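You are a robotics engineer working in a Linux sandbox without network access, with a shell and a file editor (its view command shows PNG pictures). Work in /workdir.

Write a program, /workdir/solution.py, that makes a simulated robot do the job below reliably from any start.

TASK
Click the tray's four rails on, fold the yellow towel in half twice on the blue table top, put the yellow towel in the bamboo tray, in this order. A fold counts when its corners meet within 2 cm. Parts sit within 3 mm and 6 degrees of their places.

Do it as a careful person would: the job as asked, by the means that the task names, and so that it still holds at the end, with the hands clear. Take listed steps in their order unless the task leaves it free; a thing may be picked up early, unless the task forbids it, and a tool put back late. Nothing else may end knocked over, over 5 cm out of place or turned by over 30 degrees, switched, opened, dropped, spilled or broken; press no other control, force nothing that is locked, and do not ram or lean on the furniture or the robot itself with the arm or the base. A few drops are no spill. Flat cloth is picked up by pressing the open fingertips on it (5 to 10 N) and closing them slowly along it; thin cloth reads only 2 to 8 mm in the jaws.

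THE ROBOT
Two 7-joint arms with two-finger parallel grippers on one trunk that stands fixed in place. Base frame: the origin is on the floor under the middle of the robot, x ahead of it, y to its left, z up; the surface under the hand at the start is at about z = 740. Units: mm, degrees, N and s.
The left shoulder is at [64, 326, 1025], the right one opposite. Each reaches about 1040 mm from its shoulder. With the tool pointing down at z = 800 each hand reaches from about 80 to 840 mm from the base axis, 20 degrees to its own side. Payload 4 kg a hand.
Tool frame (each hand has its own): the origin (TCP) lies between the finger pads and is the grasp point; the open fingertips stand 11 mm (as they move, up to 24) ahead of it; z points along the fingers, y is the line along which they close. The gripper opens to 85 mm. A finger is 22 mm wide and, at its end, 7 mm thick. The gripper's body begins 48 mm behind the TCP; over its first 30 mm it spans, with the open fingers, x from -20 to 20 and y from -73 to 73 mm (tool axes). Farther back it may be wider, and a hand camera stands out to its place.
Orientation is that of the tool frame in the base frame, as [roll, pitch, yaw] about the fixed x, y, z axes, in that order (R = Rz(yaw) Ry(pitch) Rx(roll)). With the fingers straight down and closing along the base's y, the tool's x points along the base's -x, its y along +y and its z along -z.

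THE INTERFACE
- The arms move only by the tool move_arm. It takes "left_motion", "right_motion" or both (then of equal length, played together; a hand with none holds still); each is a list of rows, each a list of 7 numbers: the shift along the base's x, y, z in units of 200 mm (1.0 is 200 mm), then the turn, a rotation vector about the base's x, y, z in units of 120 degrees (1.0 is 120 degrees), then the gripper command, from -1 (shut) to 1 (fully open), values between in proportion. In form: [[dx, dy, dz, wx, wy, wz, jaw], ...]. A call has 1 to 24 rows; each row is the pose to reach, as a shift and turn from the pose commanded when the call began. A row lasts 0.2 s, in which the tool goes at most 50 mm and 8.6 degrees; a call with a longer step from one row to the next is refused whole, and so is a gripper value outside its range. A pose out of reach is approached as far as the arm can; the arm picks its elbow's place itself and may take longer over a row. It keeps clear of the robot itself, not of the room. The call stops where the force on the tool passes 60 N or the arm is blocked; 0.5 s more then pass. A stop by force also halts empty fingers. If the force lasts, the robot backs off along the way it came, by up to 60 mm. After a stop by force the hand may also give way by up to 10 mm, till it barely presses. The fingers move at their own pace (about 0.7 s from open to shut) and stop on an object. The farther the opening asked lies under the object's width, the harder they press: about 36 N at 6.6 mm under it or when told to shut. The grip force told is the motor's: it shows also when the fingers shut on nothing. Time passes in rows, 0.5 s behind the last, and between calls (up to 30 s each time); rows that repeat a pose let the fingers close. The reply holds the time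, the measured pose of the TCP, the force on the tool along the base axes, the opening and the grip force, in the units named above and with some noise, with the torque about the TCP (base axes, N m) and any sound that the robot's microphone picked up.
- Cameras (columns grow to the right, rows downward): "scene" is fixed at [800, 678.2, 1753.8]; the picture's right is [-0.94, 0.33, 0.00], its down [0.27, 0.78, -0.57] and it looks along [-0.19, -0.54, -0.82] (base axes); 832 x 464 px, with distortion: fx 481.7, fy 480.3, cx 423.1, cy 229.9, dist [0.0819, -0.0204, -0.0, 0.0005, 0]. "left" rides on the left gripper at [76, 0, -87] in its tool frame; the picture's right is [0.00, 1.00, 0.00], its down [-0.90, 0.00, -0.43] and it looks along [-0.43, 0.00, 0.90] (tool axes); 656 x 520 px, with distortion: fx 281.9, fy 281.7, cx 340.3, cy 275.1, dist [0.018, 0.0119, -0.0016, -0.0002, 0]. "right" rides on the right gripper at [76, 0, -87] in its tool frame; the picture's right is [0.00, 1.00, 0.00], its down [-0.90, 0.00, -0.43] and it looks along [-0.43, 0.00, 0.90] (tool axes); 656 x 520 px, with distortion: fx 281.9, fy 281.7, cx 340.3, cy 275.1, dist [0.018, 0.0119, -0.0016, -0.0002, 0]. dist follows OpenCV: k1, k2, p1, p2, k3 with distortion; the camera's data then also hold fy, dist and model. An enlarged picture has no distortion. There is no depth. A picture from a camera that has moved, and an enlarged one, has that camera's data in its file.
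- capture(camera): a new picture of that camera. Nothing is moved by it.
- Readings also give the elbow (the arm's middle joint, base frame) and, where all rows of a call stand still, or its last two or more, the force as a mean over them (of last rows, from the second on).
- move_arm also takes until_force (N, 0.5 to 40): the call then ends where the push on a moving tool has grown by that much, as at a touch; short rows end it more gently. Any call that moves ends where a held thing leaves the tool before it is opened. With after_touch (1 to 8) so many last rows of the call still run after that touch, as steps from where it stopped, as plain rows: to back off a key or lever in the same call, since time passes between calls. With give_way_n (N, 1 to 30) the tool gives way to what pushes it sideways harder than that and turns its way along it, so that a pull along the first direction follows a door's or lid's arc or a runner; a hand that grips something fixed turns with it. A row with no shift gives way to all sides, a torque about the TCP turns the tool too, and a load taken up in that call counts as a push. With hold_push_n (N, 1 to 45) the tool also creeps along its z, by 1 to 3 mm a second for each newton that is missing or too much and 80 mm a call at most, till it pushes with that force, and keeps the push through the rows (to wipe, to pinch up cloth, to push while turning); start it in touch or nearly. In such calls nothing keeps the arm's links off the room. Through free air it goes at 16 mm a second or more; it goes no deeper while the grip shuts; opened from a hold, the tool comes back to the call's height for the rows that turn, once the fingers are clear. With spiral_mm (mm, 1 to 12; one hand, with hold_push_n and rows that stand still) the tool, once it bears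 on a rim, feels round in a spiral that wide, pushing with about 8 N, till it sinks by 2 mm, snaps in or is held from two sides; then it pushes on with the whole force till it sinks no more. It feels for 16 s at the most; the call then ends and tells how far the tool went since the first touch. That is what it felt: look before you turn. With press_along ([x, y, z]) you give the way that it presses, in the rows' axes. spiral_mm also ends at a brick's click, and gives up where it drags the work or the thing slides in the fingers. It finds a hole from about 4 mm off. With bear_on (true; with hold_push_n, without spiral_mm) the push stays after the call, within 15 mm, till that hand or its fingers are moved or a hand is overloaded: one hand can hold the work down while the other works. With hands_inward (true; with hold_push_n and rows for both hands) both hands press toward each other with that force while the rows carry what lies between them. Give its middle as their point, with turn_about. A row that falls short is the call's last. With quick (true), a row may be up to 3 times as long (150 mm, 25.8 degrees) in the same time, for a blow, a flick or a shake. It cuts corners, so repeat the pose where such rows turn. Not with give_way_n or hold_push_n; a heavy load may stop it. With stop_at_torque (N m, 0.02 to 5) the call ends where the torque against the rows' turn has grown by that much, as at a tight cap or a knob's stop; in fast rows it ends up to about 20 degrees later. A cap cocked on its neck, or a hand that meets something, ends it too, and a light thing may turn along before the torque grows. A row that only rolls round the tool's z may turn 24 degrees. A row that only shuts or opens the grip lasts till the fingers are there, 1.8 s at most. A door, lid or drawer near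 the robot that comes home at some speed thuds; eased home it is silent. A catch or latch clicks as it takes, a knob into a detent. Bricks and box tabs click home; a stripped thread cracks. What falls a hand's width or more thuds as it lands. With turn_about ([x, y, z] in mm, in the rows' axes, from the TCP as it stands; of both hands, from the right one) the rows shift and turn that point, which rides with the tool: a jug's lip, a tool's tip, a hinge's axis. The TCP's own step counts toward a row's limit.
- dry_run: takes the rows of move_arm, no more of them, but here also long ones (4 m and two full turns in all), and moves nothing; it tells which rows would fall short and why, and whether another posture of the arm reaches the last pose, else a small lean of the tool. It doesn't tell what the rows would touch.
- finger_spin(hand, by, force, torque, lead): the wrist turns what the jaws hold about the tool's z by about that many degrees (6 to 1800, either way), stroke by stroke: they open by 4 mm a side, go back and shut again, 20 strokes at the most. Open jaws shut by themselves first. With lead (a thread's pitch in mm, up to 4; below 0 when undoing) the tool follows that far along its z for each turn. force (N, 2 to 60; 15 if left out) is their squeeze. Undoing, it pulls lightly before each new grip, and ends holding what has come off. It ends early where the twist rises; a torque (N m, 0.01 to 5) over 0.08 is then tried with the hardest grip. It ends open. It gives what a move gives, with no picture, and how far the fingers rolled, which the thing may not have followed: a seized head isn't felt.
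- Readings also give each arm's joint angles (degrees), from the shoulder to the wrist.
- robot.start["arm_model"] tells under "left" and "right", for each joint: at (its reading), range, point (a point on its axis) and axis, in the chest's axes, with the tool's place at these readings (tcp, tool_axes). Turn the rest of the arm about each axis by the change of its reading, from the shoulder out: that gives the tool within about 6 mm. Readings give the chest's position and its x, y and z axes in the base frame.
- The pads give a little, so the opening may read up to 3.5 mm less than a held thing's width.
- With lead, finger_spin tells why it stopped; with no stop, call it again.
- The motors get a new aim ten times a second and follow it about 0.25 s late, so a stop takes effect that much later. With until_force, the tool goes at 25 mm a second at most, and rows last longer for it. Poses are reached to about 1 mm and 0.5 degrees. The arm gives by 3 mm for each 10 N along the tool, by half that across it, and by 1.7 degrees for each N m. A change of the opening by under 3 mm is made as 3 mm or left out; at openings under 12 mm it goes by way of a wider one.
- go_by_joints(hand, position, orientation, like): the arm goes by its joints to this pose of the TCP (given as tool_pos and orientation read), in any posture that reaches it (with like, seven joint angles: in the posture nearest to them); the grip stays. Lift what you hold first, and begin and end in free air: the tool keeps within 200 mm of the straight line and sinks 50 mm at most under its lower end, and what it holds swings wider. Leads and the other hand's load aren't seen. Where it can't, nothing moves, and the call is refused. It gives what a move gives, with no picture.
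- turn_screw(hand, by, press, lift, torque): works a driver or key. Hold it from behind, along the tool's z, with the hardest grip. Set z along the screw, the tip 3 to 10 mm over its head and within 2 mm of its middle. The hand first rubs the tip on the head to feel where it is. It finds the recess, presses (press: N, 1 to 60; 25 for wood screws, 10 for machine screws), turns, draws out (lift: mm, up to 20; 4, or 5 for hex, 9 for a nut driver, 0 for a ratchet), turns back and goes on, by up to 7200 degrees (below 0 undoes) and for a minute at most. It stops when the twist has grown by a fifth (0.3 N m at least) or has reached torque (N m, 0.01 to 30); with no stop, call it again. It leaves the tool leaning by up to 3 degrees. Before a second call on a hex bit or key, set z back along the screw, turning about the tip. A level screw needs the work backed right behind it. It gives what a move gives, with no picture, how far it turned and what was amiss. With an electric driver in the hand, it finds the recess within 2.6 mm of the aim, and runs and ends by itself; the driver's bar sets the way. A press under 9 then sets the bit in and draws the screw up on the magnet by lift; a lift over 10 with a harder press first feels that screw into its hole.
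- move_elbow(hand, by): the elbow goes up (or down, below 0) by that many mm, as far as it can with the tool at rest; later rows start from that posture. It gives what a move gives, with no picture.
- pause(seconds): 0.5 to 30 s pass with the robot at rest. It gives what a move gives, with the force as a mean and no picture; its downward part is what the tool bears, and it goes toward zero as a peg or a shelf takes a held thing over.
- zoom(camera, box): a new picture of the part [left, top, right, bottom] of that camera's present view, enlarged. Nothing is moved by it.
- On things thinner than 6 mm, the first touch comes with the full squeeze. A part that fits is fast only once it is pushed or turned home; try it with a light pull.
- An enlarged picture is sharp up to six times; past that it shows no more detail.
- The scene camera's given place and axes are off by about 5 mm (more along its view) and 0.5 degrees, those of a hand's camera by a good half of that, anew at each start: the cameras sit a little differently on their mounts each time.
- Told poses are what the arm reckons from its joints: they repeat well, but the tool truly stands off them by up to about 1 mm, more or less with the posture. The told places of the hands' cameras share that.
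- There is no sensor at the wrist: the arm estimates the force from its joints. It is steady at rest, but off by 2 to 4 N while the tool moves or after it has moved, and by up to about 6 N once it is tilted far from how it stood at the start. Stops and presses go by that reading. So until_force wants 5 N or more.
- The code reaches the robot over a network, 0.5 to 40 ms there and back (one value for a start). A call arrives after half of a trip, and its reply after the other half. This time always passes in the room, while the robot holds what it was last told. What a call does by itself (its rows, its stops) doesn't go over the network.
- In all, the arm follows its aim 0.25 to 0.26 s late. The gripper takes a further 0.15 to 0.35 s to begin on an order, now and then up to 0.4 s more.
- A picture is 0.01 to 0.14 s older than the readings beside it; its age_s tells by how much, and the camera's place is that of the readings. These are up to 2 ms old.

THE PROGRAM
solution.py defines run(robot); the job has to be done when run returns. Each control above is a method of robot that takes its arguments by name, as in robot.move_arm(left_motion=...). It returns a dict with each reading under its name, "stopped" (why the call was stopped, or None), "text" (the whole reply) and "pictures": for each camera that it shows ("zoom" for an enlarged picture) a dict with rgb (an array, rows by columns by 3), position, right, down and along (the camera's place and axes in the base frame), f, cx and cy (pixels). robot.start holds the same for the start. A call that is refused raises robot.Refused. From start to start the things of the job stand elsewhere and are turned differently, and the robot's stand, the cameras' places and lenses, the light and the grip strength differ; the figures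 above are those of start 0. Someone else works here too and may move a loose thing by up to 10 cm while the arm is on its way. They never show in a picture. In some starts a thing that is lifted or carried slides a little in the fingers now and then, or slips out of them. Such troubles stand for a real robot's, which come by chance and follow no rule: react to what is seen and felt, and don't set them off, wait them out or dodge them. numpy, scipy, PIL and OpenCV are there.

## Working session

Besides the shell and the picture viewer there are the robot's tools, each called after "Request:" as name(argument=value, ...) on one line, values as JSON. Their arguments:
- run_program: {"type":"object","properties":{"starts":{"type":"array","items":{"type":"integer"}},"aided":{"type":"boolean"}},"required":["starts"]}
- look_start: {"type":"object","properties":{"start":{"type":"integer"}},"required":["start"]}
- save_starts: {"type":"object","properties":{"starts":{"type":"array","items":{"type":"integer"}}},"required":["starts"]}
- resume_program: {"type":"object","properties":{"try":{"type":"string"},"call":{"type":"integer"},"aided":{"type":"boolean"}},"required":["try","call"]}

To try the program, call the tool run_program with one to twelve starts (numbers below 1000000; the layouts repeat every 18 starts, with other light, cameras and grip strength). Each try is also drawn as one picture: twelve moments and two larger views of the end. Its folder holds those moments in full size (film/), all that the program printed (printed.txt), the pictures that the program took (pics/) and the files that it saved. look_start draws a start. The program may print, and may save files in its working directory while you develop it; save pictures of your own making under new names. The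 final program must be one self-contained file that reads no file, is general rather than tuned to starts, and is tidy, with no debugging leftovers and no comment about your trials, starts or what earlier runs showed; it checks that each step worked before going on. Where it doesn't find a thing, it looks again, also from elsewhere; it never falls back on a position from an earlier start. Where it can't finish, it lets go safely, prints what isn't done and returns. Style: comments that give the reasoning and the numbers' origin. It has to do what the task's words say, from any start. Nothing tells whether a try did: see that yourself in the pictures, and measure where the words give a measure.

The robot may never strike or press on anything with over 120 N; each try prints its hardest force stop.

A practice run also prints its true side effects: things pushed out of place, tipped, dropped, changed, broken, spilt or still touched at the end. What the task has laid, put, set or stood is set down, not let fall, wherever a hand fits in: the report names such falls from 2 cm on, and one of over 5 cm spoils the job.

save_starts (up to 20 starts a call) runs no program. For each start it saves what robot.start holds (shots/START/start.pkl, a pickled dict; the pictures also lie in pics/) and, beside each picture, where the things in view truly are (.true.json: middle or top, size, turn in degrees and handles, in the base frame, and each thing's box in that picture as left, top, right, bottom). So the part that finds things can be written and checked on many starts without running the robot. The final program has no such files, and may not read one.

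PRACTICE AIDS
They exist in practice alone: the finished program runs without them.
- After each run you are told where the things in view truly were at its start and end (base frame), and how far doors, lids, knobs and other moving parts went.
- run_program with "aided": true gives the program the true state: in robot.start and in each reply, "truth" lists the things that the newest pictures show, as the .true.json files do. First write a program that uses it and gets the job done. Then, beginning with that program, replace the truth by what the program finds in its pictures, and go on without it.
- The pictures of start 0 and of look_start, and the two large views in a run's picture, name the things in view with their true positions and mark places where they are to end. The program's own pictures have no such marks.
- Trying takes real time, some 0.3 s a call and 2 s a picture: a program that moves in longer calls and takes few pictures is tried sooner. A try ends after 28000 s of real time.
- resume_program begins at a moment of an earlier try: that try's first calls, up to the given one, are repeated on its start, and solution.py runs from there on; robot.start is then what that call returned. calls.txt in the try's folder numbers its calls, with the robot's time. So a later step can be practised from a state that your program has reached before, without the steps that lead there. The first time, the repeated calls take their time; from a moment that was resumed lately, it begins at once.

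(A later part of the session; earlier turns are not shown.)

```bash
cd /workdir; ls; ls dev; wc -l dev/*.py; cat dev/b.sh; cat dev/lib.py
```

```text
dev
pics
runs
shots
solution.py
start0
an1.py
an2.py
an3.py
an4.py
an5.py
b.sh
crop.py
cx.py
d24.py
dbg.py
ds.py
e1.py
e2.py
e3.py
e4.py
ed.py
ex.py
foldwork.py
layouts.pkl
ld.py
lib.py
m1.py
m2.py
m3.py
mont.py
off.py
offl.py
old
ortho.py
q.sh
queue
rails.py
railwork.py
rows.py
s.sh
sum.sh
t1.py
t10.py
t11.py
t2.py
t3.py
t4.py
t5.py
t6.py
t7.py
t8.py
t9.py
t_inhand.py
t_inhand2.py
t_rails.py
t_roll.py
t_roll2.py
towel.py
towelwork.py
tray.py
v.sh
var.py
x1.py
x2.py
x3.py
x4.py
x5.py
x6.py
x7.py
x8.py
x9.py
xq.py
    18 dev/an1.py
    10 dev/an2.py
    18 dev/an3.py
    24 dev/an4.py
    18 dev/an5.py
    11 dev/crop.py
    36 dev/cx.py
     2 dev/d24.py
    67 dev/dbg.py
    15 dev/ds.py
    48 dev/e1.py
    25 dev/e2.py
    91 dev/e3.py
    40 dev/e4.py
     4 dev/ed.py
   110 dev/ex.py
   266 dev/foldwork.py
    10 dev/ld.py
   409 dev/lib.py
    10 dev/m1.py
     5 dev/m2.py
    14 dev/m3.py
    13 dev/mont.py
    13 dev/off.py
    29 dev/offl.py
     8 dev/ortho.py
   154 dev/rails.py
   365 dev/railwork.py
    10 dev/rows.py
     8 dev/t1.py
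     9 dev/t10.py
    11 dev/t11.py
     9 dev/t2.py
    26 dev/t3.py
    10 dev/t4.py
     7 dev/t5.py
    18 dev/t6.py
     5 dev/t7.py
    12 dev/t8.py
     8 dev/t9.py
    16 dev/t_inhand.py
     3 dev/t_inhand2.py
    19 dev/t_rails.py
    28 dev/t_roll.py
    12 dev/t_roll2.py
   103 dev/towel.py
   183 dev/towelwork.py
    91 dev/tray.py
     2 dev/var.py
     9 dev/x1.py
    18 dev/x2.py
    18 dev/x3.py
    25 dev/x4.py
    47 dev/x5.py
    20 dev/x6.py
    26 dev/x7.py
    19 dev/x8.py
     6 dev/x9.py
    11 dev/xq.py
  2622 total
#!/bin/sh
cd /workdir/dev; F=""; for f in lib tray rails railwork towel towelwork foldwork; do [ -f $f.py ] && F="$F $f.py"; done
cat $F dbg.py "$@" > ../solution.py; python3 -m py_compile ../solution.py && rm -rf ../__pycache__; date
from collections import namedtuple

import cv2
import numpy as np
from scipy import ndimage
from scipy.optimize import least_squares
from scipy.spatial.transform import Rotation

HANDS = ("left", "right")
OTHER = {"left": "right", "right": "left"}
SIDE = {"left": 1.0, "right": -1.0}
SHOULDER = {"left": np.array([64.0, 326.0, 1025.0]), "right": np.array([64.0, -326.0, 1025.0])}
UPPER_ARM, FOREARM, WRIST = 421.0, 314.0, 310.0     # from the arm model; WRIST ends at the TCP
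REACH = 712.0                               # shoulder to wrist: 735 with a straight elbow, less a margin
TIP = 24.0                                  # nearly shut fingertips stand this far ahead of the TCP
CAMERA = np.array([76.0, 0.0, -87.0])       # a hand camera's place in the tool frame
GAZE = np.array([-0.125, 0.0, 0.992])       # halfway between the picture's top and the fingertips
TABLE_Z = 740.0
TABLE_HALF = np.array([314.0, 487.0])       # of the blue top, along x and y
UP, DOWN = np.array([0.0, 0.0, 1.0]), [0.0, 0.0, -1.0]


class Mishap(Exception):
    """A step went wrong in a way that a new look and another try may mend."""


class Stuck(Exception):
    """A step can't be done; the text says why."""


def unit(v):
    v = np.asarray(v, float)
    return v / max(np.linalg.norm(v), 1e-9)


def way(deg):
    return np.array([np.cos(np.radians(deg)), np.sin(np.radians(deg))])


def angle(v):
    return float(np.degrees(np.arctan2(v[1], v[0])))


def wrap(deg, period=360.0):
    return (deg + period / 2) % period - period / 2


def across(v):
    return np.array([-v[1], v[0]])


def at(xy, z):
    return np.array([xy[0], xy[1], z], float)


def dist(a, b):
    return float(np.linalg.norm(np.asarray(a, float) - np.asarray(b, float)))


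def ramp(value, low, high):
    return np.clip((value - low) / (high - low), 0, 1)


def grid(centre, heading, half, z, cell):
    """Points of a level rectangle; rows run along heading, columns to its left."""
    u = np.arange(-half[0], half[0] + cell / 2, cell)[:, None, None]
    v = np.arange(-half[1], half[1] + cell / 2, cell)[None, :, None]
    return at(centre, z) + u * at(way(heading), 0) + v * at(across(way(heading)), 0)


def disc(radius):
    return cv2.getStructuringElement(cv2.MORPH_ELLIPSE, (2 * int(round(radius)) + 1,) * 2)


def largest_patch(mask):
    labels, count = ndimage.label(mask)
    return labels == 1 + np.bincount(labels.ravel())[1:].argmax() if count else mask


# ---------------------------------------------------------------- poses

def pose(point, heading, lean=(0.0, 0.0), opening=85.0):
    """A hand's state as [x, y, z, heading, lean x, lean y, opening].

    heading is the compass direction of the tool's x (the camera's side) with the fingers
    down; it is never wrapped, so that paths keep off the wrist's stop at about +-180.
    lean then tips the fingers toward that level direction by its length in degrees."""
    return np.array([*point, heading, *lean, opening], float)


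def swing(lean):
    return Rotation.from_rotvec([lean[1], -lean[0], 0.0], degrees=True).as_matrix()


def axes(q):
    c, s = way(q[3])
    return swing(q[4:6]) @ np.array([[c, s, 0.0], [s, -c, 0.0], [0.0, 0.0, -1.0]])


def changed(q, point=None, heading=None, lean=None, opening=None, shift=(0, 0, 0)):
    return pose((q[:3] if point is None else np.asarray(point, float)) + shift,
                q[3] if heading is None else heading, q[4:6] if lean is None else lean,
                q[6] if opening is None else opening)


def tip_of(q):
    return q[:3] + TIP * axes(q)[:, 2]


def tip_pose(tip, heading, lean=(0.0, 0.0), opening=85.0):
    """The pose that has the shut fingertips at that point."""
    q = pose(tip, heading, lean, opening)
    q[:3] -= TIP * axes(q)[:, 2]
    return q


def finger_pose(q, toward):
    """Shift a pose so that one open finger's tip stands where the shut tips would, and the other
    finger beside it in that level direction. The tips draw back by 13 mm as the jaws open fully."""
    _, y, z = axes(q).T
    return changed(q, shift=np.sign(y[:2] @ toward) * y * q[6] / 2 + 13 * (q[6] / 85) ** 2 * z)


def in_reach(hand, q):
    """Whether the arm, elbow up, gets there without straightening or bending the wrist to its stop (117)."""
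    z = axes(q)[:, 2]
    line = q[:3] - WRIST * z - SHOULDER[hand]
    span = np.linalg.norm(line)
    if not 300 < span <= REACH:
        return False
    line /= span
    at_wrist = np.arccos((span ** 2 + FOREARM ** 2 - UPPER_ARM ** 2) / (2 * span * FOREARM))
    forearm = line * np.cos(at_wrist) - unit(UP - line[2] * line) * np.sin(at_wrist)
    return forearm @ z > np.cos(np.radians(107))


def outward(hand, point):
    return angle(np.asarray(point[:2]) - SHOULDER[hand][:2])


def heading_near(hand, point, heading, period=360.0):
    """The same heading, counted from the middle of the wrist's range (camera outward)."""
    middle = outward(hand, point)
    return middle + wrap(heading - middle, period)


def reaching(hand, tip, heading, lean=(0.0, 0.0), opening=85.0):
    """Fingertips at tip, leaning away from the shoulder by as little as the reach demands."""
    for extra in range(0, 90, 2):
        q = tip_pose(tip, heading, lean + extra * way(outward(hand, tip)), opening)
        if in_reach(hand, q):
            return q
    return tip_pose(tip, heading, lean, opening)


def viewing(hand, point, heading, distance):
    """The pose that has point in the middle of what the hand's camera sees past the open fingers."""
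    for lean in range(0, 60, 2):
        q = pose(point, heading, lean * way(outward(hand, point)))
        q[:3] -= axes(q) @ (CAMERA + distance * GAZE)
        if in_reach(hand, q):
            break
    return q


def aside(hand):
    """Where an idle hand waits, clear of the other arm and of its camera's view."""
    return pose((400.0, 400.0 * SIDE[hand], 1020.0), 0.0)


# ---------------------------------------------------------------- pictures

class View:
    """A hand camera's picture, freed of distortion, with its colours measured against the blue top.

    red is log(R/G) and yellow is log(G/B), each less the top's own value, so that neither shade nor
    colour cast matters. Measured (red, yellow): top (0, 0), rail (0.45, 0.3), tray (0.4, 0.52),
    towel (0.45, 0.9 and more), the towel's stripes (0.25, 0.3)."""

    def __init__(self, picture, mount, opening, tint=None):
        self.K = np.array([[picture["f"], 0, picture["cx"]],
                           [0, picture.get("fy", picture["f"]), picture["cy"]], [0, 0, 1.0]])
        self.told = (np.array(picture["position"], float),
                     np.array([picture["right"], picture["down"], picture["along"]], float))
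        self.correct(mount)
        rows, cols = picture["rgb"].shape[:2]
        u, v = cv2.initUndistortRectifyMap(self.K, np.array(picture.get("dist", np.zeros(5)), float),
                                           None, self.K, (cols, rows), cv2.CV_32FC1)
        rgb = cv2.remap(picture["rgb"].astype(np.float32), u, v, cv2.INTER_LINEAR, None, cv2.BORDER_REPLICATE)
        self.log = np.log(cv2.GaussianBlur(rgb, (0, 0), 0.6) + 12.0)
        # The fingertips begin 0.10 to 0.16 below the optical axis, the knuckles 0.33 below it.
        side, low = np.abs(u - self.K[0, 2]) / self.K[0, 0], (v - self.K[1, 2]) / self.K[1, 1]
        gap, tips = opening / 255.0, 0.08 + 0.06 * opening / 85.0
        fingers = (low > tips) & (side > gap - 0.04) & (side < gap + 0.16 + 1.2 * (low - tips))
        self.seen = (u > 1) & (u < cols - 2) & (v > 1) & (v < rows - 2) & ~fingers & (low < 0.30)
        chroma = self.log[..., :2] - self.log[..., 1:]
        if tint is None:        # the top is the one large bluish thing in a first, wide view
            tint = chroma[self.seen][np.argsort(chroma[self.seen].sum(1))[self.seen.sum() // 8]]
        like_top = self.seen & (np.abs(chroma - tint).max(2) < 0.1)
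        self.tint = np.median(chroma[like_top], axis=0) if like_top.sum() > 5000 else tint
        self.red, self.yellow = np.moveaxis(chroma - self.tint, 2, 0)
        self.blue = self.seen & (np.abs(self.red) < 0.14) & (np.abs(self.yellow) < 0.2)
        self.dyed = self.seen & (self.yellow - self.red > 0.4) & (self.yellow > 0.7)

    def correct(self, mount):
        """mount: how far the camera truly sits off its told place (mm) and axes (degrees)."""
        place, R = self.told
        self.place = place + mount[:3] @ R
        self.R = Rotation.from_rotvec(mount[3:], degrees=True).as_matrix() @ R

    def pixels(self, points):
        c = (np.asarray(points, float) - self.place) @ self.R.T @ self.K.T
        return np.clip(c[..., :2] / np.maximum(c[..., 2:], 1e-3), -5000, 5000)

    def on_level(self, pixels, z):
        rays = np.column_stack([pixels, np.ones(len(pixels))]) @ np.linalg.inv(self.K).T @ self.R
        return self.place + rays * ((z - self.place[2]) / rays[:, 2])[:, None]

    def sample(self, points, image):
        """The image's values at a 2-d array of points; 0 outside the picture."""
        uv = self.pixels(points).astype(np.float32)
        return cv2.remap(image.astype(np.float32), uv[..., 0], uv[..., 1], cv2.INTER_LINEAR)

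    def shows(self, points):
        return self.sample(points, self.seen) > 0.99

    def region(self, outline):
        """The pixels within a convex outline of points in space."""
        mask = np.zeros(self.seen.shape, np.uint8)
        ahead = outline[(outline - self.place) @ self.R[2] > 30]
        if len(ahead):
            cv2.fillConvexPoly(mask, cv2.convexHull(np.round(self.pixels(ahead)).astype(np.int32)), 1)
        return mask > 0

    def edges(self, points, normals, span):
        """For each point of an expected outline: how far out (mm) the colour changes most."""
        steps = np.linspace(-span, span, 41)
        line = points[:, None] + steps[None, :, None] * normals[:, None]
        profile = ndimage.gaussian_filter1d(self.sample(line, self.log), 1.0, axis=1)
        slope = np.linalg.norm(np.gradient(profile, steps, axis=1), axis=2)
        k = np.clip(slope.argmax(1), 1, len(steps) - 2)
        a, b, c = (slope[np.arange(len(k)), k + i] for i in (-1, 0, 1))
        between = np.clip(0.5 * (a - c) / np.minimum(a - 2 * b + c, -1e-6), -1, 1)
        return steps[k] + between * (steps[1] - steps[0])


# ---------------------------------------------------------------- the robot at its table

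class Bench:
    """The arms and their cameras, with what is known of the table and the tray."""

    def __init__(self, robot):
        self.robot = robot
        self.q = {h: pose((0, 0, 0), -180.0 * SIDE[h]) for h in HANDS}
        self.mount = {h: np.zeros(6) for h in HANDS}
        self.tint = {h: None for h in HANDS}
        self.table = None           # middle of the blue top
        self.overview = []
        self.tray = None            # x, y and the heading of its length
        self.tray_home = None       # where the tray is to go back to, once it has been pulled away
        self.filled = set()         # sides of the tray that have their rail
        self.clicks = 0
        self.towel = None           # where to look for the towel first
        self.take(robot.start)

    def take(self, reply):
        """Rows are relative, so each call starts from the pose that was last measured."""
        self.reply = reply
        self.clicks += "snap" in str(reply.get("heard"))
        for h in HANDS:
            R = Rotation.from_euler("xyz", reply[h + "_orientation"], degrees=True).as_matrix()
            lean = unit(R[:2, 2]) * np.degrees(np.arccos(np.clip(-R[2, 2], -1, 1)))
            heading = angle((swing(lean).T @ R)[:2, 0])
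            old = self.q[h]
            self.q[h] = pose(reply[h + "_tool_pos"], old[3] + wrap(heading - old[3]), lean, old[6])

    def width(self, hand):
        return self.reply[hand + "_grip_width"]

    def rows(self, hand, states):
        start = self.q[hand]
        return [[*((q[:3] - start[:3]) / 200.0),
                 *(Rotation.from_matrix(axes(q) @ axes(start).T).as_rotvec(degrees=True) / 120.0),
                 float(np.clip(q[6] / 42.5 - 1, -1, 1))] for q in states]

    def move(self, step=42.0, turn=7.5, rest=0, **goals):
        """Go through one pose or a list of poses for each hand named, in rows of at most step mm and
        turn degrees; other keywords go to move_arm. Tells whether a touch that was asked for ended it."""
        paths = {h: np.atleast_2d(goals.pop(h)) for h in HANDS if h in goals}
        states = {h: [] for h in paths}
        last = {h: self.q[h] for h in paths}
        for k in range(len(next(iter(paths.values())))):
            gaps = [paths[h][k] - last[h] for h in paths]
            n = int(np.ceil(max(max(np.linalg.norm(g[:3]) / step, np.linalg.norm(g[3:6]) / turn, 1)
                                for g in gaps)))
            for h, gap in zip(paths, gaps):
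                states[h] += [last[h] + gap * (i + 1) / n for i in range(n)]
                last[h] = paths[h][k]
        for h in paths:
            states[h] += [last[h]] * rest
        total = len(states[h])
        size = int(np.ceil(total / np.ceil(total / 20)))
        for i in range(0, total, size):
            part = {h: states[h][i:i + size] for h in paths}
            try:
                reply = self.robot.move_arm(**{h + "_motion": self.rows(h, part[h]) for h in paths}, **goals)
            except self.robot.Refused as refusal:
                raise Mishap(f"a move was refused: {refusal}")
            for h in paths:
                self.q[h] = part[h][-1].copy()
            self.take(reply)
            if reply["stopped"] and "as much as was asked" in reply["stopped"]:
                return True
            if reply["stopped"] and "spiral_mm" not in goals:
                raise Mishap(reply["stopped"].split(";")[0])
            if "out of reach" in reply["text"]:
                raise Mishap("a pose was out of reach")
        return False

    def can_do(self, stations):
        """Whether the arms would get through these poses, one for each hand named at each station."""
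        try:
            reply = self.robot.dry_run(**{h + "_motion": self.rows(h, [s[h] for s in stations]) for h in stations[0]})
        except self.robot.Refused:
            return False
        return reply["text"].startswith("every row is in reach")

    def reset_posture(self, hand, q):
        """Go to q with the shoulder bent forward and the elbow up: all joints are mid-range there."""
        side, bearing = SIDE[hand], outward(hand, q)
        like = [-side * bearing, 25, 0, 85, 0, 70, -side * (q[3] - bearing)]
        try:
            reply = self.robot.go_by_joints(
                hand=hand, position=q[:3].tolist(), like=[float(a) for a in like],
                orientation=Rotation.from_matrix(axes(q)).as_euler("xyz", degrees=True).tolist())
        except self.robot.Refused:      # the posture stays as it is, which mostly does as well
            self.move(**{hand: changed(q, opening=self.q[hand][6])})
            return
        self.q[hand] = changed(q, opening=self.q[hand][6])
        self.take(reply)

    def part(self):
        """Of two hands that stand one behind the other, the nearer has its wrist under the other's
        elbow and can't rise. So it draws aside at the height it has."""
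        if self.q["left"][1] - self.q["right"][1] < 160:
            for hand in sorted(HANDS, key=lambda h: self.q[h][0]):
                q, y = self.q[hand], np.clip(self.q[OTHER[hand]][1] + 250 * SIDE[hand], -300, 300)
                goal = {hand: reaching(hand, (tip_of(q)[0], y, tip_of(q)[2]), q[3], opening=q[6])}
                if SIDE[hand] * (y - q[1]) > 100 and self.can_do([goal]):
                    return self.move(**goal)

    def go_empty(self, drift=60, **goals):
        """Move empty hands high over the table. Near the shoulder the arm's first and third joints
        drift apart, until the elbow sinks or a joint meets its stop: that is set right here."""
        def in_turn():      # who goes toward its own side goes first
            for hand in sorted(goals, key=lambda h: SIDE[h] * (self.q[h][1] - goals[h][1])):
                self.go_empty(drift, **{hand: goals[hand]})

        self.part()
        if len(goals) == 2 and self.q["left"][1] - self.q["right"][1] < 160:
            return in_turn()
        for hand in goals:
            joints = self.reply[hand + "_joint angles"]
            if abs(joints[2]) > drift or joints[3] < 0:
                self.lift(hand, 950)
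                self.reset_posture(hand, pose((520.0, 300.0 * SIDE[hand], 1000.0), 0.0))
        # Arms that move together make way for each other with their elbows, but may meet on the way.
        if len(goals) == 2 and not self.can_do([goals]):
            return in_turn()
        self.move(**goals)

    def grip(self, hand, opening):
        self.move(**{hand: changed(self.q[hand], opening=opening)})

    def lift(self, hand, z):
        """Straight up to z at least, leaning only if the reach demands it."""
        q = self.q[hand]
        if q[2] < z:
            self.move(**{hand: reaching(hand, tip_of(q) + (z - q[2]) * UP, q[3], q[4:6], q[6])})

    def look(self, hand):
        picture = self.robot.capture(camera=hand)["pictures"][hand]
        view = View(picture, self.mount[hand], self.width(hand), self.tint[hand])
        self.tint[hand] = view.tint
        return view

    def look_at(self, hand, xy, distance, heading=0.0):
        """A picture of that place on the table, with the other hand out of the way."""
        self.go_empty(**{OTHER[hand]: aside(OTHER[hand]), hand: viewing(hand, at(xy, TABLE_Z), heading, distance)})
        return self.look(hand)

    def look_over(self):
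        """Two pictures, the left hand's and the right hand's, that together show all within reach."""
        self.go_empty(**{h: viewing(h, at(self.table + [-70, 240 * SIDE[h]], TABLE_Z), 0, 530) for h in HANDS})
        self.overview = [self.look(hand) for hand in HANDS]
        return self.overview

    def inside(self, xy):
        """How far xy lies within the edges of the blue top."""
        return (TABLE_HALF - np.abs(np.asarray(xy)[..., :2] - self.table)).min(-1)


def find_table(views):
    """The middle of the top's rectangle that takes in the most blue and the least else."""
    cell = 4.0
    level = grid((620.0, 0.0), 0, (700, 900), TABLE_Z, cell)
    votes = sum(v.sample(level, 2.0 * largest_patch(v.blue) - v.seen) for v in views)
    score = ndimage.uniform_filter(votes, 2 * (TABLE_HALF // cell) + 1, mode="constant")
    return level[np.unravel_index(score.argmax(), score.shape)][:2]
```

```bash
cd /workdir; cat dev/tray.py dev/rails.py
```

```text
# ---------------------------------------------------------------- seeing the tray

TRAY_HALF = np.array([150.0, 113.0])     # outer half length and half width
RIM = 14.0                               # width of the rim; the pins stand on its middle line
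FLOOR_Z, RIM_Z, RAIL_TOP = 748.0, 766.0, 792.0
LONG, SHORT = 210.0, 140.0               # the rails' lengths


def slot(tray, k):
    """Middle, outward direction and rail length of side k of the tray (x, y, heading of its length)."""
    out = way(tray[2] + 90.0 * k)
    return tray[:2] + out * (TRAY_HALF[k % 2] - RIM / 2), out, (SHORT, LONG)[k % 2]


def search_tray(view, middle, reach):
    """The rectangle within reach of middle that has bamboo inside and, on most sides, none outside."""
    cell, best = 3.0, (0.0, None)
    level = grid(middle, 0, (reach + 200, reach + 200), RIM_Z - 8, cell)
    # The towel counts half: it may lie in the tray, but folded once it is also just the tray's size.
    wood = view.sample(level, ramp(view.red, 0.15, 0.3) * (1 - ramp(view.yellow - view.red, 0.3, 0.45) / 2) * view.seen)
    blue = view.sample(level, view.blue)
    n = len(level)
    length, width = np.round(2 * TRAY_HALF / cell).astype(int)
    for heading in np.arange(0.0, 180.0, 2.0):
        turn = cv2.getRotationMatrix2D(((n - 1) / 2, (n - 1) / 2), -heading, 1.0)
        w, b = cv2.warpAffine(wood, turn, (n, n)), cv2.warpAffine(blue, turn, (n, n))
        # The neighbouring table is wood too: only blue all round tells the tray from it.
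        blue_within = cv2.blur(b, (width, length))
        ring = (cv2.blur(b, (width + 10, length + 10)) * (width + 10) * (length + 10)
                - blue_within * width * length) / (10 * (width + length + 10))
        score = (cv2.blur(w, (width, length)) - 4 * blue_within).clip(0) ** 2 * ring
        i, j = np.unravel_index(score.argmax(), score.shape)
        if score[i, j] > best[0]:
            u, v = (np.array([i, j]) - (n - 1) / 2) * cell
            best = (score[i, j], np.array([*(middle + u * way(heading) + v * across(way(heading))), heading]))
    return best[1] if best[0] > 0.2 else None


def tray_outline(view, tray, filled, span):
    """Pixels on the tray's outline against the blue top, each with its side and height."""
    found = []
    for k in range(4):
        _, out, length = slot(tray, k)
        base = tray[:2] + out * TRAY_HALF[k % 2]
        outside = (view.place[:2] - base) @ out
        if abs(outside) < 6:
            continue
        z = TABLE_Z if outside > 0 else RIM_Z       # from outside, the wall's foot is the outline
        t = np.arange(-TRAY_HALF[1 - k % 2] + 6, TRAY_HALF[1 - k % 2] - 5, 3.0)
        if k in filled and outside < 0:
            t = t[np.abs(t) > length / 2 + 4]
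        points = at(base, z) + t[:, None] * at(across(out), 0)
        normals = np.tile(at(out, 0), (len(t), 1))
        points = points + view.edges(points, normals, span)[:, None] * normals
        sides = points[:, None] + np.array([-2.5, 2.5])[None, :, None] * normals[:, None]
        red, yellow = view.sample(sides, view.red), view.sample(sides, view.yellow)
        bamboo = (yellow[:, 0] - red[:, 0] > -0.03) & (yellow[:, 0] - red[:, 0] < 0.35)
        good = view.shows(sides).all(1) & (red[:, 0] - red[:, 1] > 0.17) & bamboo
        found += [(*uv, k, z) for uv in view.pixels(points[good])]
    return np.array(found).reshape(-1, 4)


def fit_tray(views, tray, filled, mount=None):
    """Refine the tray's pose on its outline. Given a mount and views from several headings, the
    camera's mounting error is solved with it. The pose is None if too little of the outline fits."""
    x = np.concatenate([tray, [0.0], [] if mount is None else mount])
    for span in (12.0, 5.0, 2.5):
        outlines = [tray_outline(v, x[:3], filled, span) for v in views]
        if sum(map(len, outlines)) < 20:
            return None, mount

        def misses(x):
            parts = []
            for view, o in zip(views, outlines):
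                if mount is not None:
                    view.correct(x[4:])
                side = o[:, 2].astype(int)
                p = view.on_level(o[:, :2], o[:, 3])[:, :2] - x[:2]
                parts.append((p * way(x[2] + 90.0 * side).T).sum(1) - TRAY_HALF[side % 2] - x[3])
            # x[3] takes up the blur of the edge; the mount is told to about 3 mm and 0.3 degrees.
            parts.append(x[3:] / np.array([0.3, 3, 3, 3, 0.3, 0.3, 0.3])[:len(x) - 3])
            return np.concatenate(parts)

        x = least_squares(misses, x, loss="soft_l1", f_scale=0.3).x
    side = np.concatenate([o[:, 2] for o in outlines]) % 2
    close = np.abs(misses(x)[:len(side)]) < 1.2
    if close.mean() < 0.7 or min((close & (side == a)).sum() for a in (0, 1)) < 10:
        return None, mount
    return x[:3], (None if mount is None else x[4:])


# ---------------------------------------------------------------- seeing the rails

BAR_WIDE, BAR_THICK, POST = 15.0, 12.0, 14.0    # a bar, with a hollow round post under each end
POST_IN = 10.0                                  # a post's axis lies this far from the rail's end
UPRIGHT, LYING, OVERTURNED = 0.0, 90.0, 180.0   # a lying rail has its posts to the left of its heading
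BAR_HEIGHT = {UPRIGHT: POST + BAR_THICK / 2, LYING: BAR_WIDE / 2, OVERTURNED: BAR_THICK / 2}
OFF_HEIGHT = 8.0                                # a camera's told height may be off by this much

Rail = namedtuple("Rail", "middle heading length roll pitch", defaults=[0.0])     # middle: the bar's, in space


def axis_of(rail):
    level, rise = way(rail.pitch)
    return at(level * way(rail.heading), rise)


def foot_of(rail):
    return rail.middle[2] - BAR_HEIGHT[rail.roll]


def seated_rail(tray, k):
    middle, out, length = slot(tray, k)
    return Rail(at(middle, RIM_Z + BAR_HEIGHT[UPRIGHT]), angle(across(out)), length, UPRIGHT)


def rail_mask(view, rail):
    """The picture's window round the rail, and the share of each of its pixels that the rail covers."""
    along, left = axis_of(rail), at(across(way(rail.heading)), 0)
    posts = way(rail.roll) @ [np.cross(left, along), left]
    frame = np.array([along, posts, np.cross(along, posts)])
    bar = np.array([[i, j, k] for i in (-1, 1) for j in (-1, 1) for k in (-1, 1)]) * 0.5
    ring = BAR_WIDE / 2 * way(np.arange(0, 360, 30))
    post = np.array([[u, n, w] for n in (BAR_THICK / 2, BAR_THICK / 2 + POST) for u, w in ring.T])
    end = np.array([rail.length / 2 - POST_IN, 0, 0])
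    parts = [view.pixels(rail.middle + p @ frame)
             for p in (bar * [rail.length, BAR_THICK, BAR_WIDE], post + end, post - end)]
    size = np.array(view.seen.shape[::-1])
    low = np.clip(np.vstack(parts).min(0) - 1, 0, size - 2).astype(int)
    high = np.clip(np.vstack(parts).max(0) + 2, low + 1, size).astype(int)
    fine = np.zeros(3 * (high - low)[::-1], np.uint8)       # drawn three times as fine as the picture
    for p in parts:
        cv2.fillConvexPoly(fine, cv2.convexHull(np.round((p - low) * 3 + 1).astype(np.int32)), 255)
    cover = cv2.resize(fine, None, fx=1 / 3, fy=1 / 3, interpolation=cv2.INTER_AREA) / np.float32(255)
    return np.s_[low[1]:high[1], low[0]:high[0]], cover


def rail_coloured(view):
    return ramp(view.red, 0.1, 0.3) * ramp(view.red - view.yellow, -0.04, 0.04) * view.seen


def blank(evidence, view, rail):
    window, cover = rail_mask(view, rail)
    spot = np.zeros(evidence.shape, np.uint8)
    spot[window] = cover > 0
    evidence[cv2.dilate(spot, disc(3)) > 0] = -0.2


def rail_evidence(view, bench):
    """+1 where a pixel speaks for a loose rail, -1 against. Beyond the top's edge the furniture is as
    brown as a rail, so that colour counts for nothing there."""
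    # The side edges are taken from this very picture: they must be right to a pixel or two.
    rough = view.region(grid(bench.table, 0, TABLE_HALF + [-10, 10], TABLE_Z, 4.0).reshape(-1, 3))
    top = np.zeros(view.seen.shape, np.uint8)
    blue = cv2.findNonZero(cv2.morphologyEx((view.blue & rough).astype(np.uint8), cv2.MORPH_OPEN, disc(2)))
    if blue is not None:
        cv2.fillConvexPoly(top, cv2.convexHull(blue), 1)
    colour = rail_coloured(view)
    # Stripes in the shade of the towel's folds can look brown, but they are thinner than a rail.
    stripe = 5.0 * view.K[0, 0] / (view.place[2] - TABLE_Z)
    colour[cv2.morphologyEx((view.yellow - view.red > 0.25).astype(np.uint8), cv2.MORPH_CLOSE, disc(stripe)) > 0] = 0
    evidence = (colour * cv2.erode(top, disc(1)) - (1 - colour) * view.seen).astype(np.float32)
    for k in bench.filled:
        blank(evidence, view, seated_rail(bench.tray, k))
    return evidence


def rail_score(view, evidence, rail):
    """The evidence under the rail's outline, in square mm of the table, and as a share of the outline."""
    window, cover = rail_mask(view, rail)
    total = float((evidence[window] * cover).sum())
    ray = rail.middle - view.place
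    pixel = (ray @ view.R[2]) ** 3 / abs(ray[2]) / view.K[0, 0] ** 2
    return total * pixel, total / max(cover.sum(), 1.0)


def fit_rail(sights, guess, highest=TABLE_Z):
    """The rail near guess, in whichever way it lies, that best explains the pictures (each with its
    evidence; the first is the one from above). Its underside lies no higher than highest."""
    def merit(rail):
        masks = [rail_mask(view, rail) for view, _ in sights]
        return sum((evidence[window] * cover).sum() for (_, evidence), (window, cover) in zip(sights, masks))

    def neighbours(rail, step):
        for s in (step, -step):
            yield from (rail._replace(middle=rail.middle + s * at(way(rail.heading + a), 0)) for a in (0, 90))
            yield rail._replace(heading=rail.heading + 0.6 * s)
            if len(sights) > 1 and TABLE_Z - 2 * OFF_HEIGHT < foot_of(rail) + s < highest + 2 * OFF_HEIGHT:
                yield rail._replace(middle=rail.middle + s * UP)
            if highest > TABLE_Z:
                yield rail._replace(pitch=rail.pitch + s)

    fits, ray = [], guess.middle - sights[0][0].place
    for roll, turn in ((UPRIGHT, 0), (LYING, 0), (LYING, 180), (OVERTURNED, 0)):
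        slack = 1.5 * OFF_HEIGHT * (len(sights) > 1)
        heights = np.arange(TABLE_Z - slack, highest + slack + 1, 4.0) + BAR_HEIGHT[roll]
        rail = max((Rail(guess.middle + ray * (z - guess.middle[2]) / ray[2], guess.heading + turn, length, roll)
                    for z in heights for length in {guess.length, SHORT}), key=merit)
        best = merit(rail)
        for step in (6.0, 3.0, 1.5, 0.7):
            for _ in range(8):
                score, better = max(((merit(r), r) for r in neighbours(rail, step)), key=lambda fit: fit[0])
                if score <= best:
                    break
                best, rail = score, better
        fits.append((best, rail))
    return max(fits, key=lambda fit: fit[0])[1]


def search_rail(view, evidence, middle, reach):
    """The rough place of the best rail within reach of middle: a bar, with or without posts at its side."""
    cell, best = 2.5, (-np.inf, None)
    flat = view.sample(grid(middle, 0, (reach + LONG / 2,) * 2, TABLE_Z + 12, cell), evidence)
    n = len(flat)
    too_far = np.hypot(*(np.indices((n, n)) - (n - 1) / 2)) * cell > reach
    for heading in np.arange(0.0, 180.0, 3.0):
        turned = cv2.warpAffine(flat, cv2.getRotationMatrix2D(((n - 1) / 2, (n - 1) / 2), -heading, 1.0), (n, n))
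        post = cv2.boxFilter(turned, -1, (5, 5), normalize=False)
        for length in (SHORT, LONG):
            end = int((length / 2 - POST_IN) / cell)
            pair = np.roll(post, end, 0) + np.roll(post, -end, 0)
            score = (cv2.boxFilter(turned, -1, (5, int(length / cell) - 1), normalize=False)
                     + np.maximum(np.roll(pair, 5, 1), np.roll(pair, -5, 1)).clip(0))
            score[too_far] = -np.inf
            i, j = np.unravel_index(score.argmax(), score.shape)
            if score[i, j] > best[0]:
                u, v = (np.array([i, j]) - (n - 1) / 2) * cell
                xy = middle + u * way(heading) + v * across(way(heading))
                best = (score[i, j], Rail(at(xy, TABLE_Z + BAR_HEIGHT[LYING]), heading, length, LYING))
    return best[1]


def find_rails(view, bench, middle, reach, most):
    """Loose rails, each with the share of it that shows plainly against the top or the tray."""
    evidence, found = rail_evidence(view, bench), []
    while len(found) < most:
        rail = fit_rail([(view, evidence)], search_rail(view, evidence, middle, reach))
        area, share = rail_score(view, evidence, rail)
        if area < 150:      # two posts alone show 400 square mm
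            break
        found.append((rail, share))
        blank(evidence, view, rail)
    return found
```

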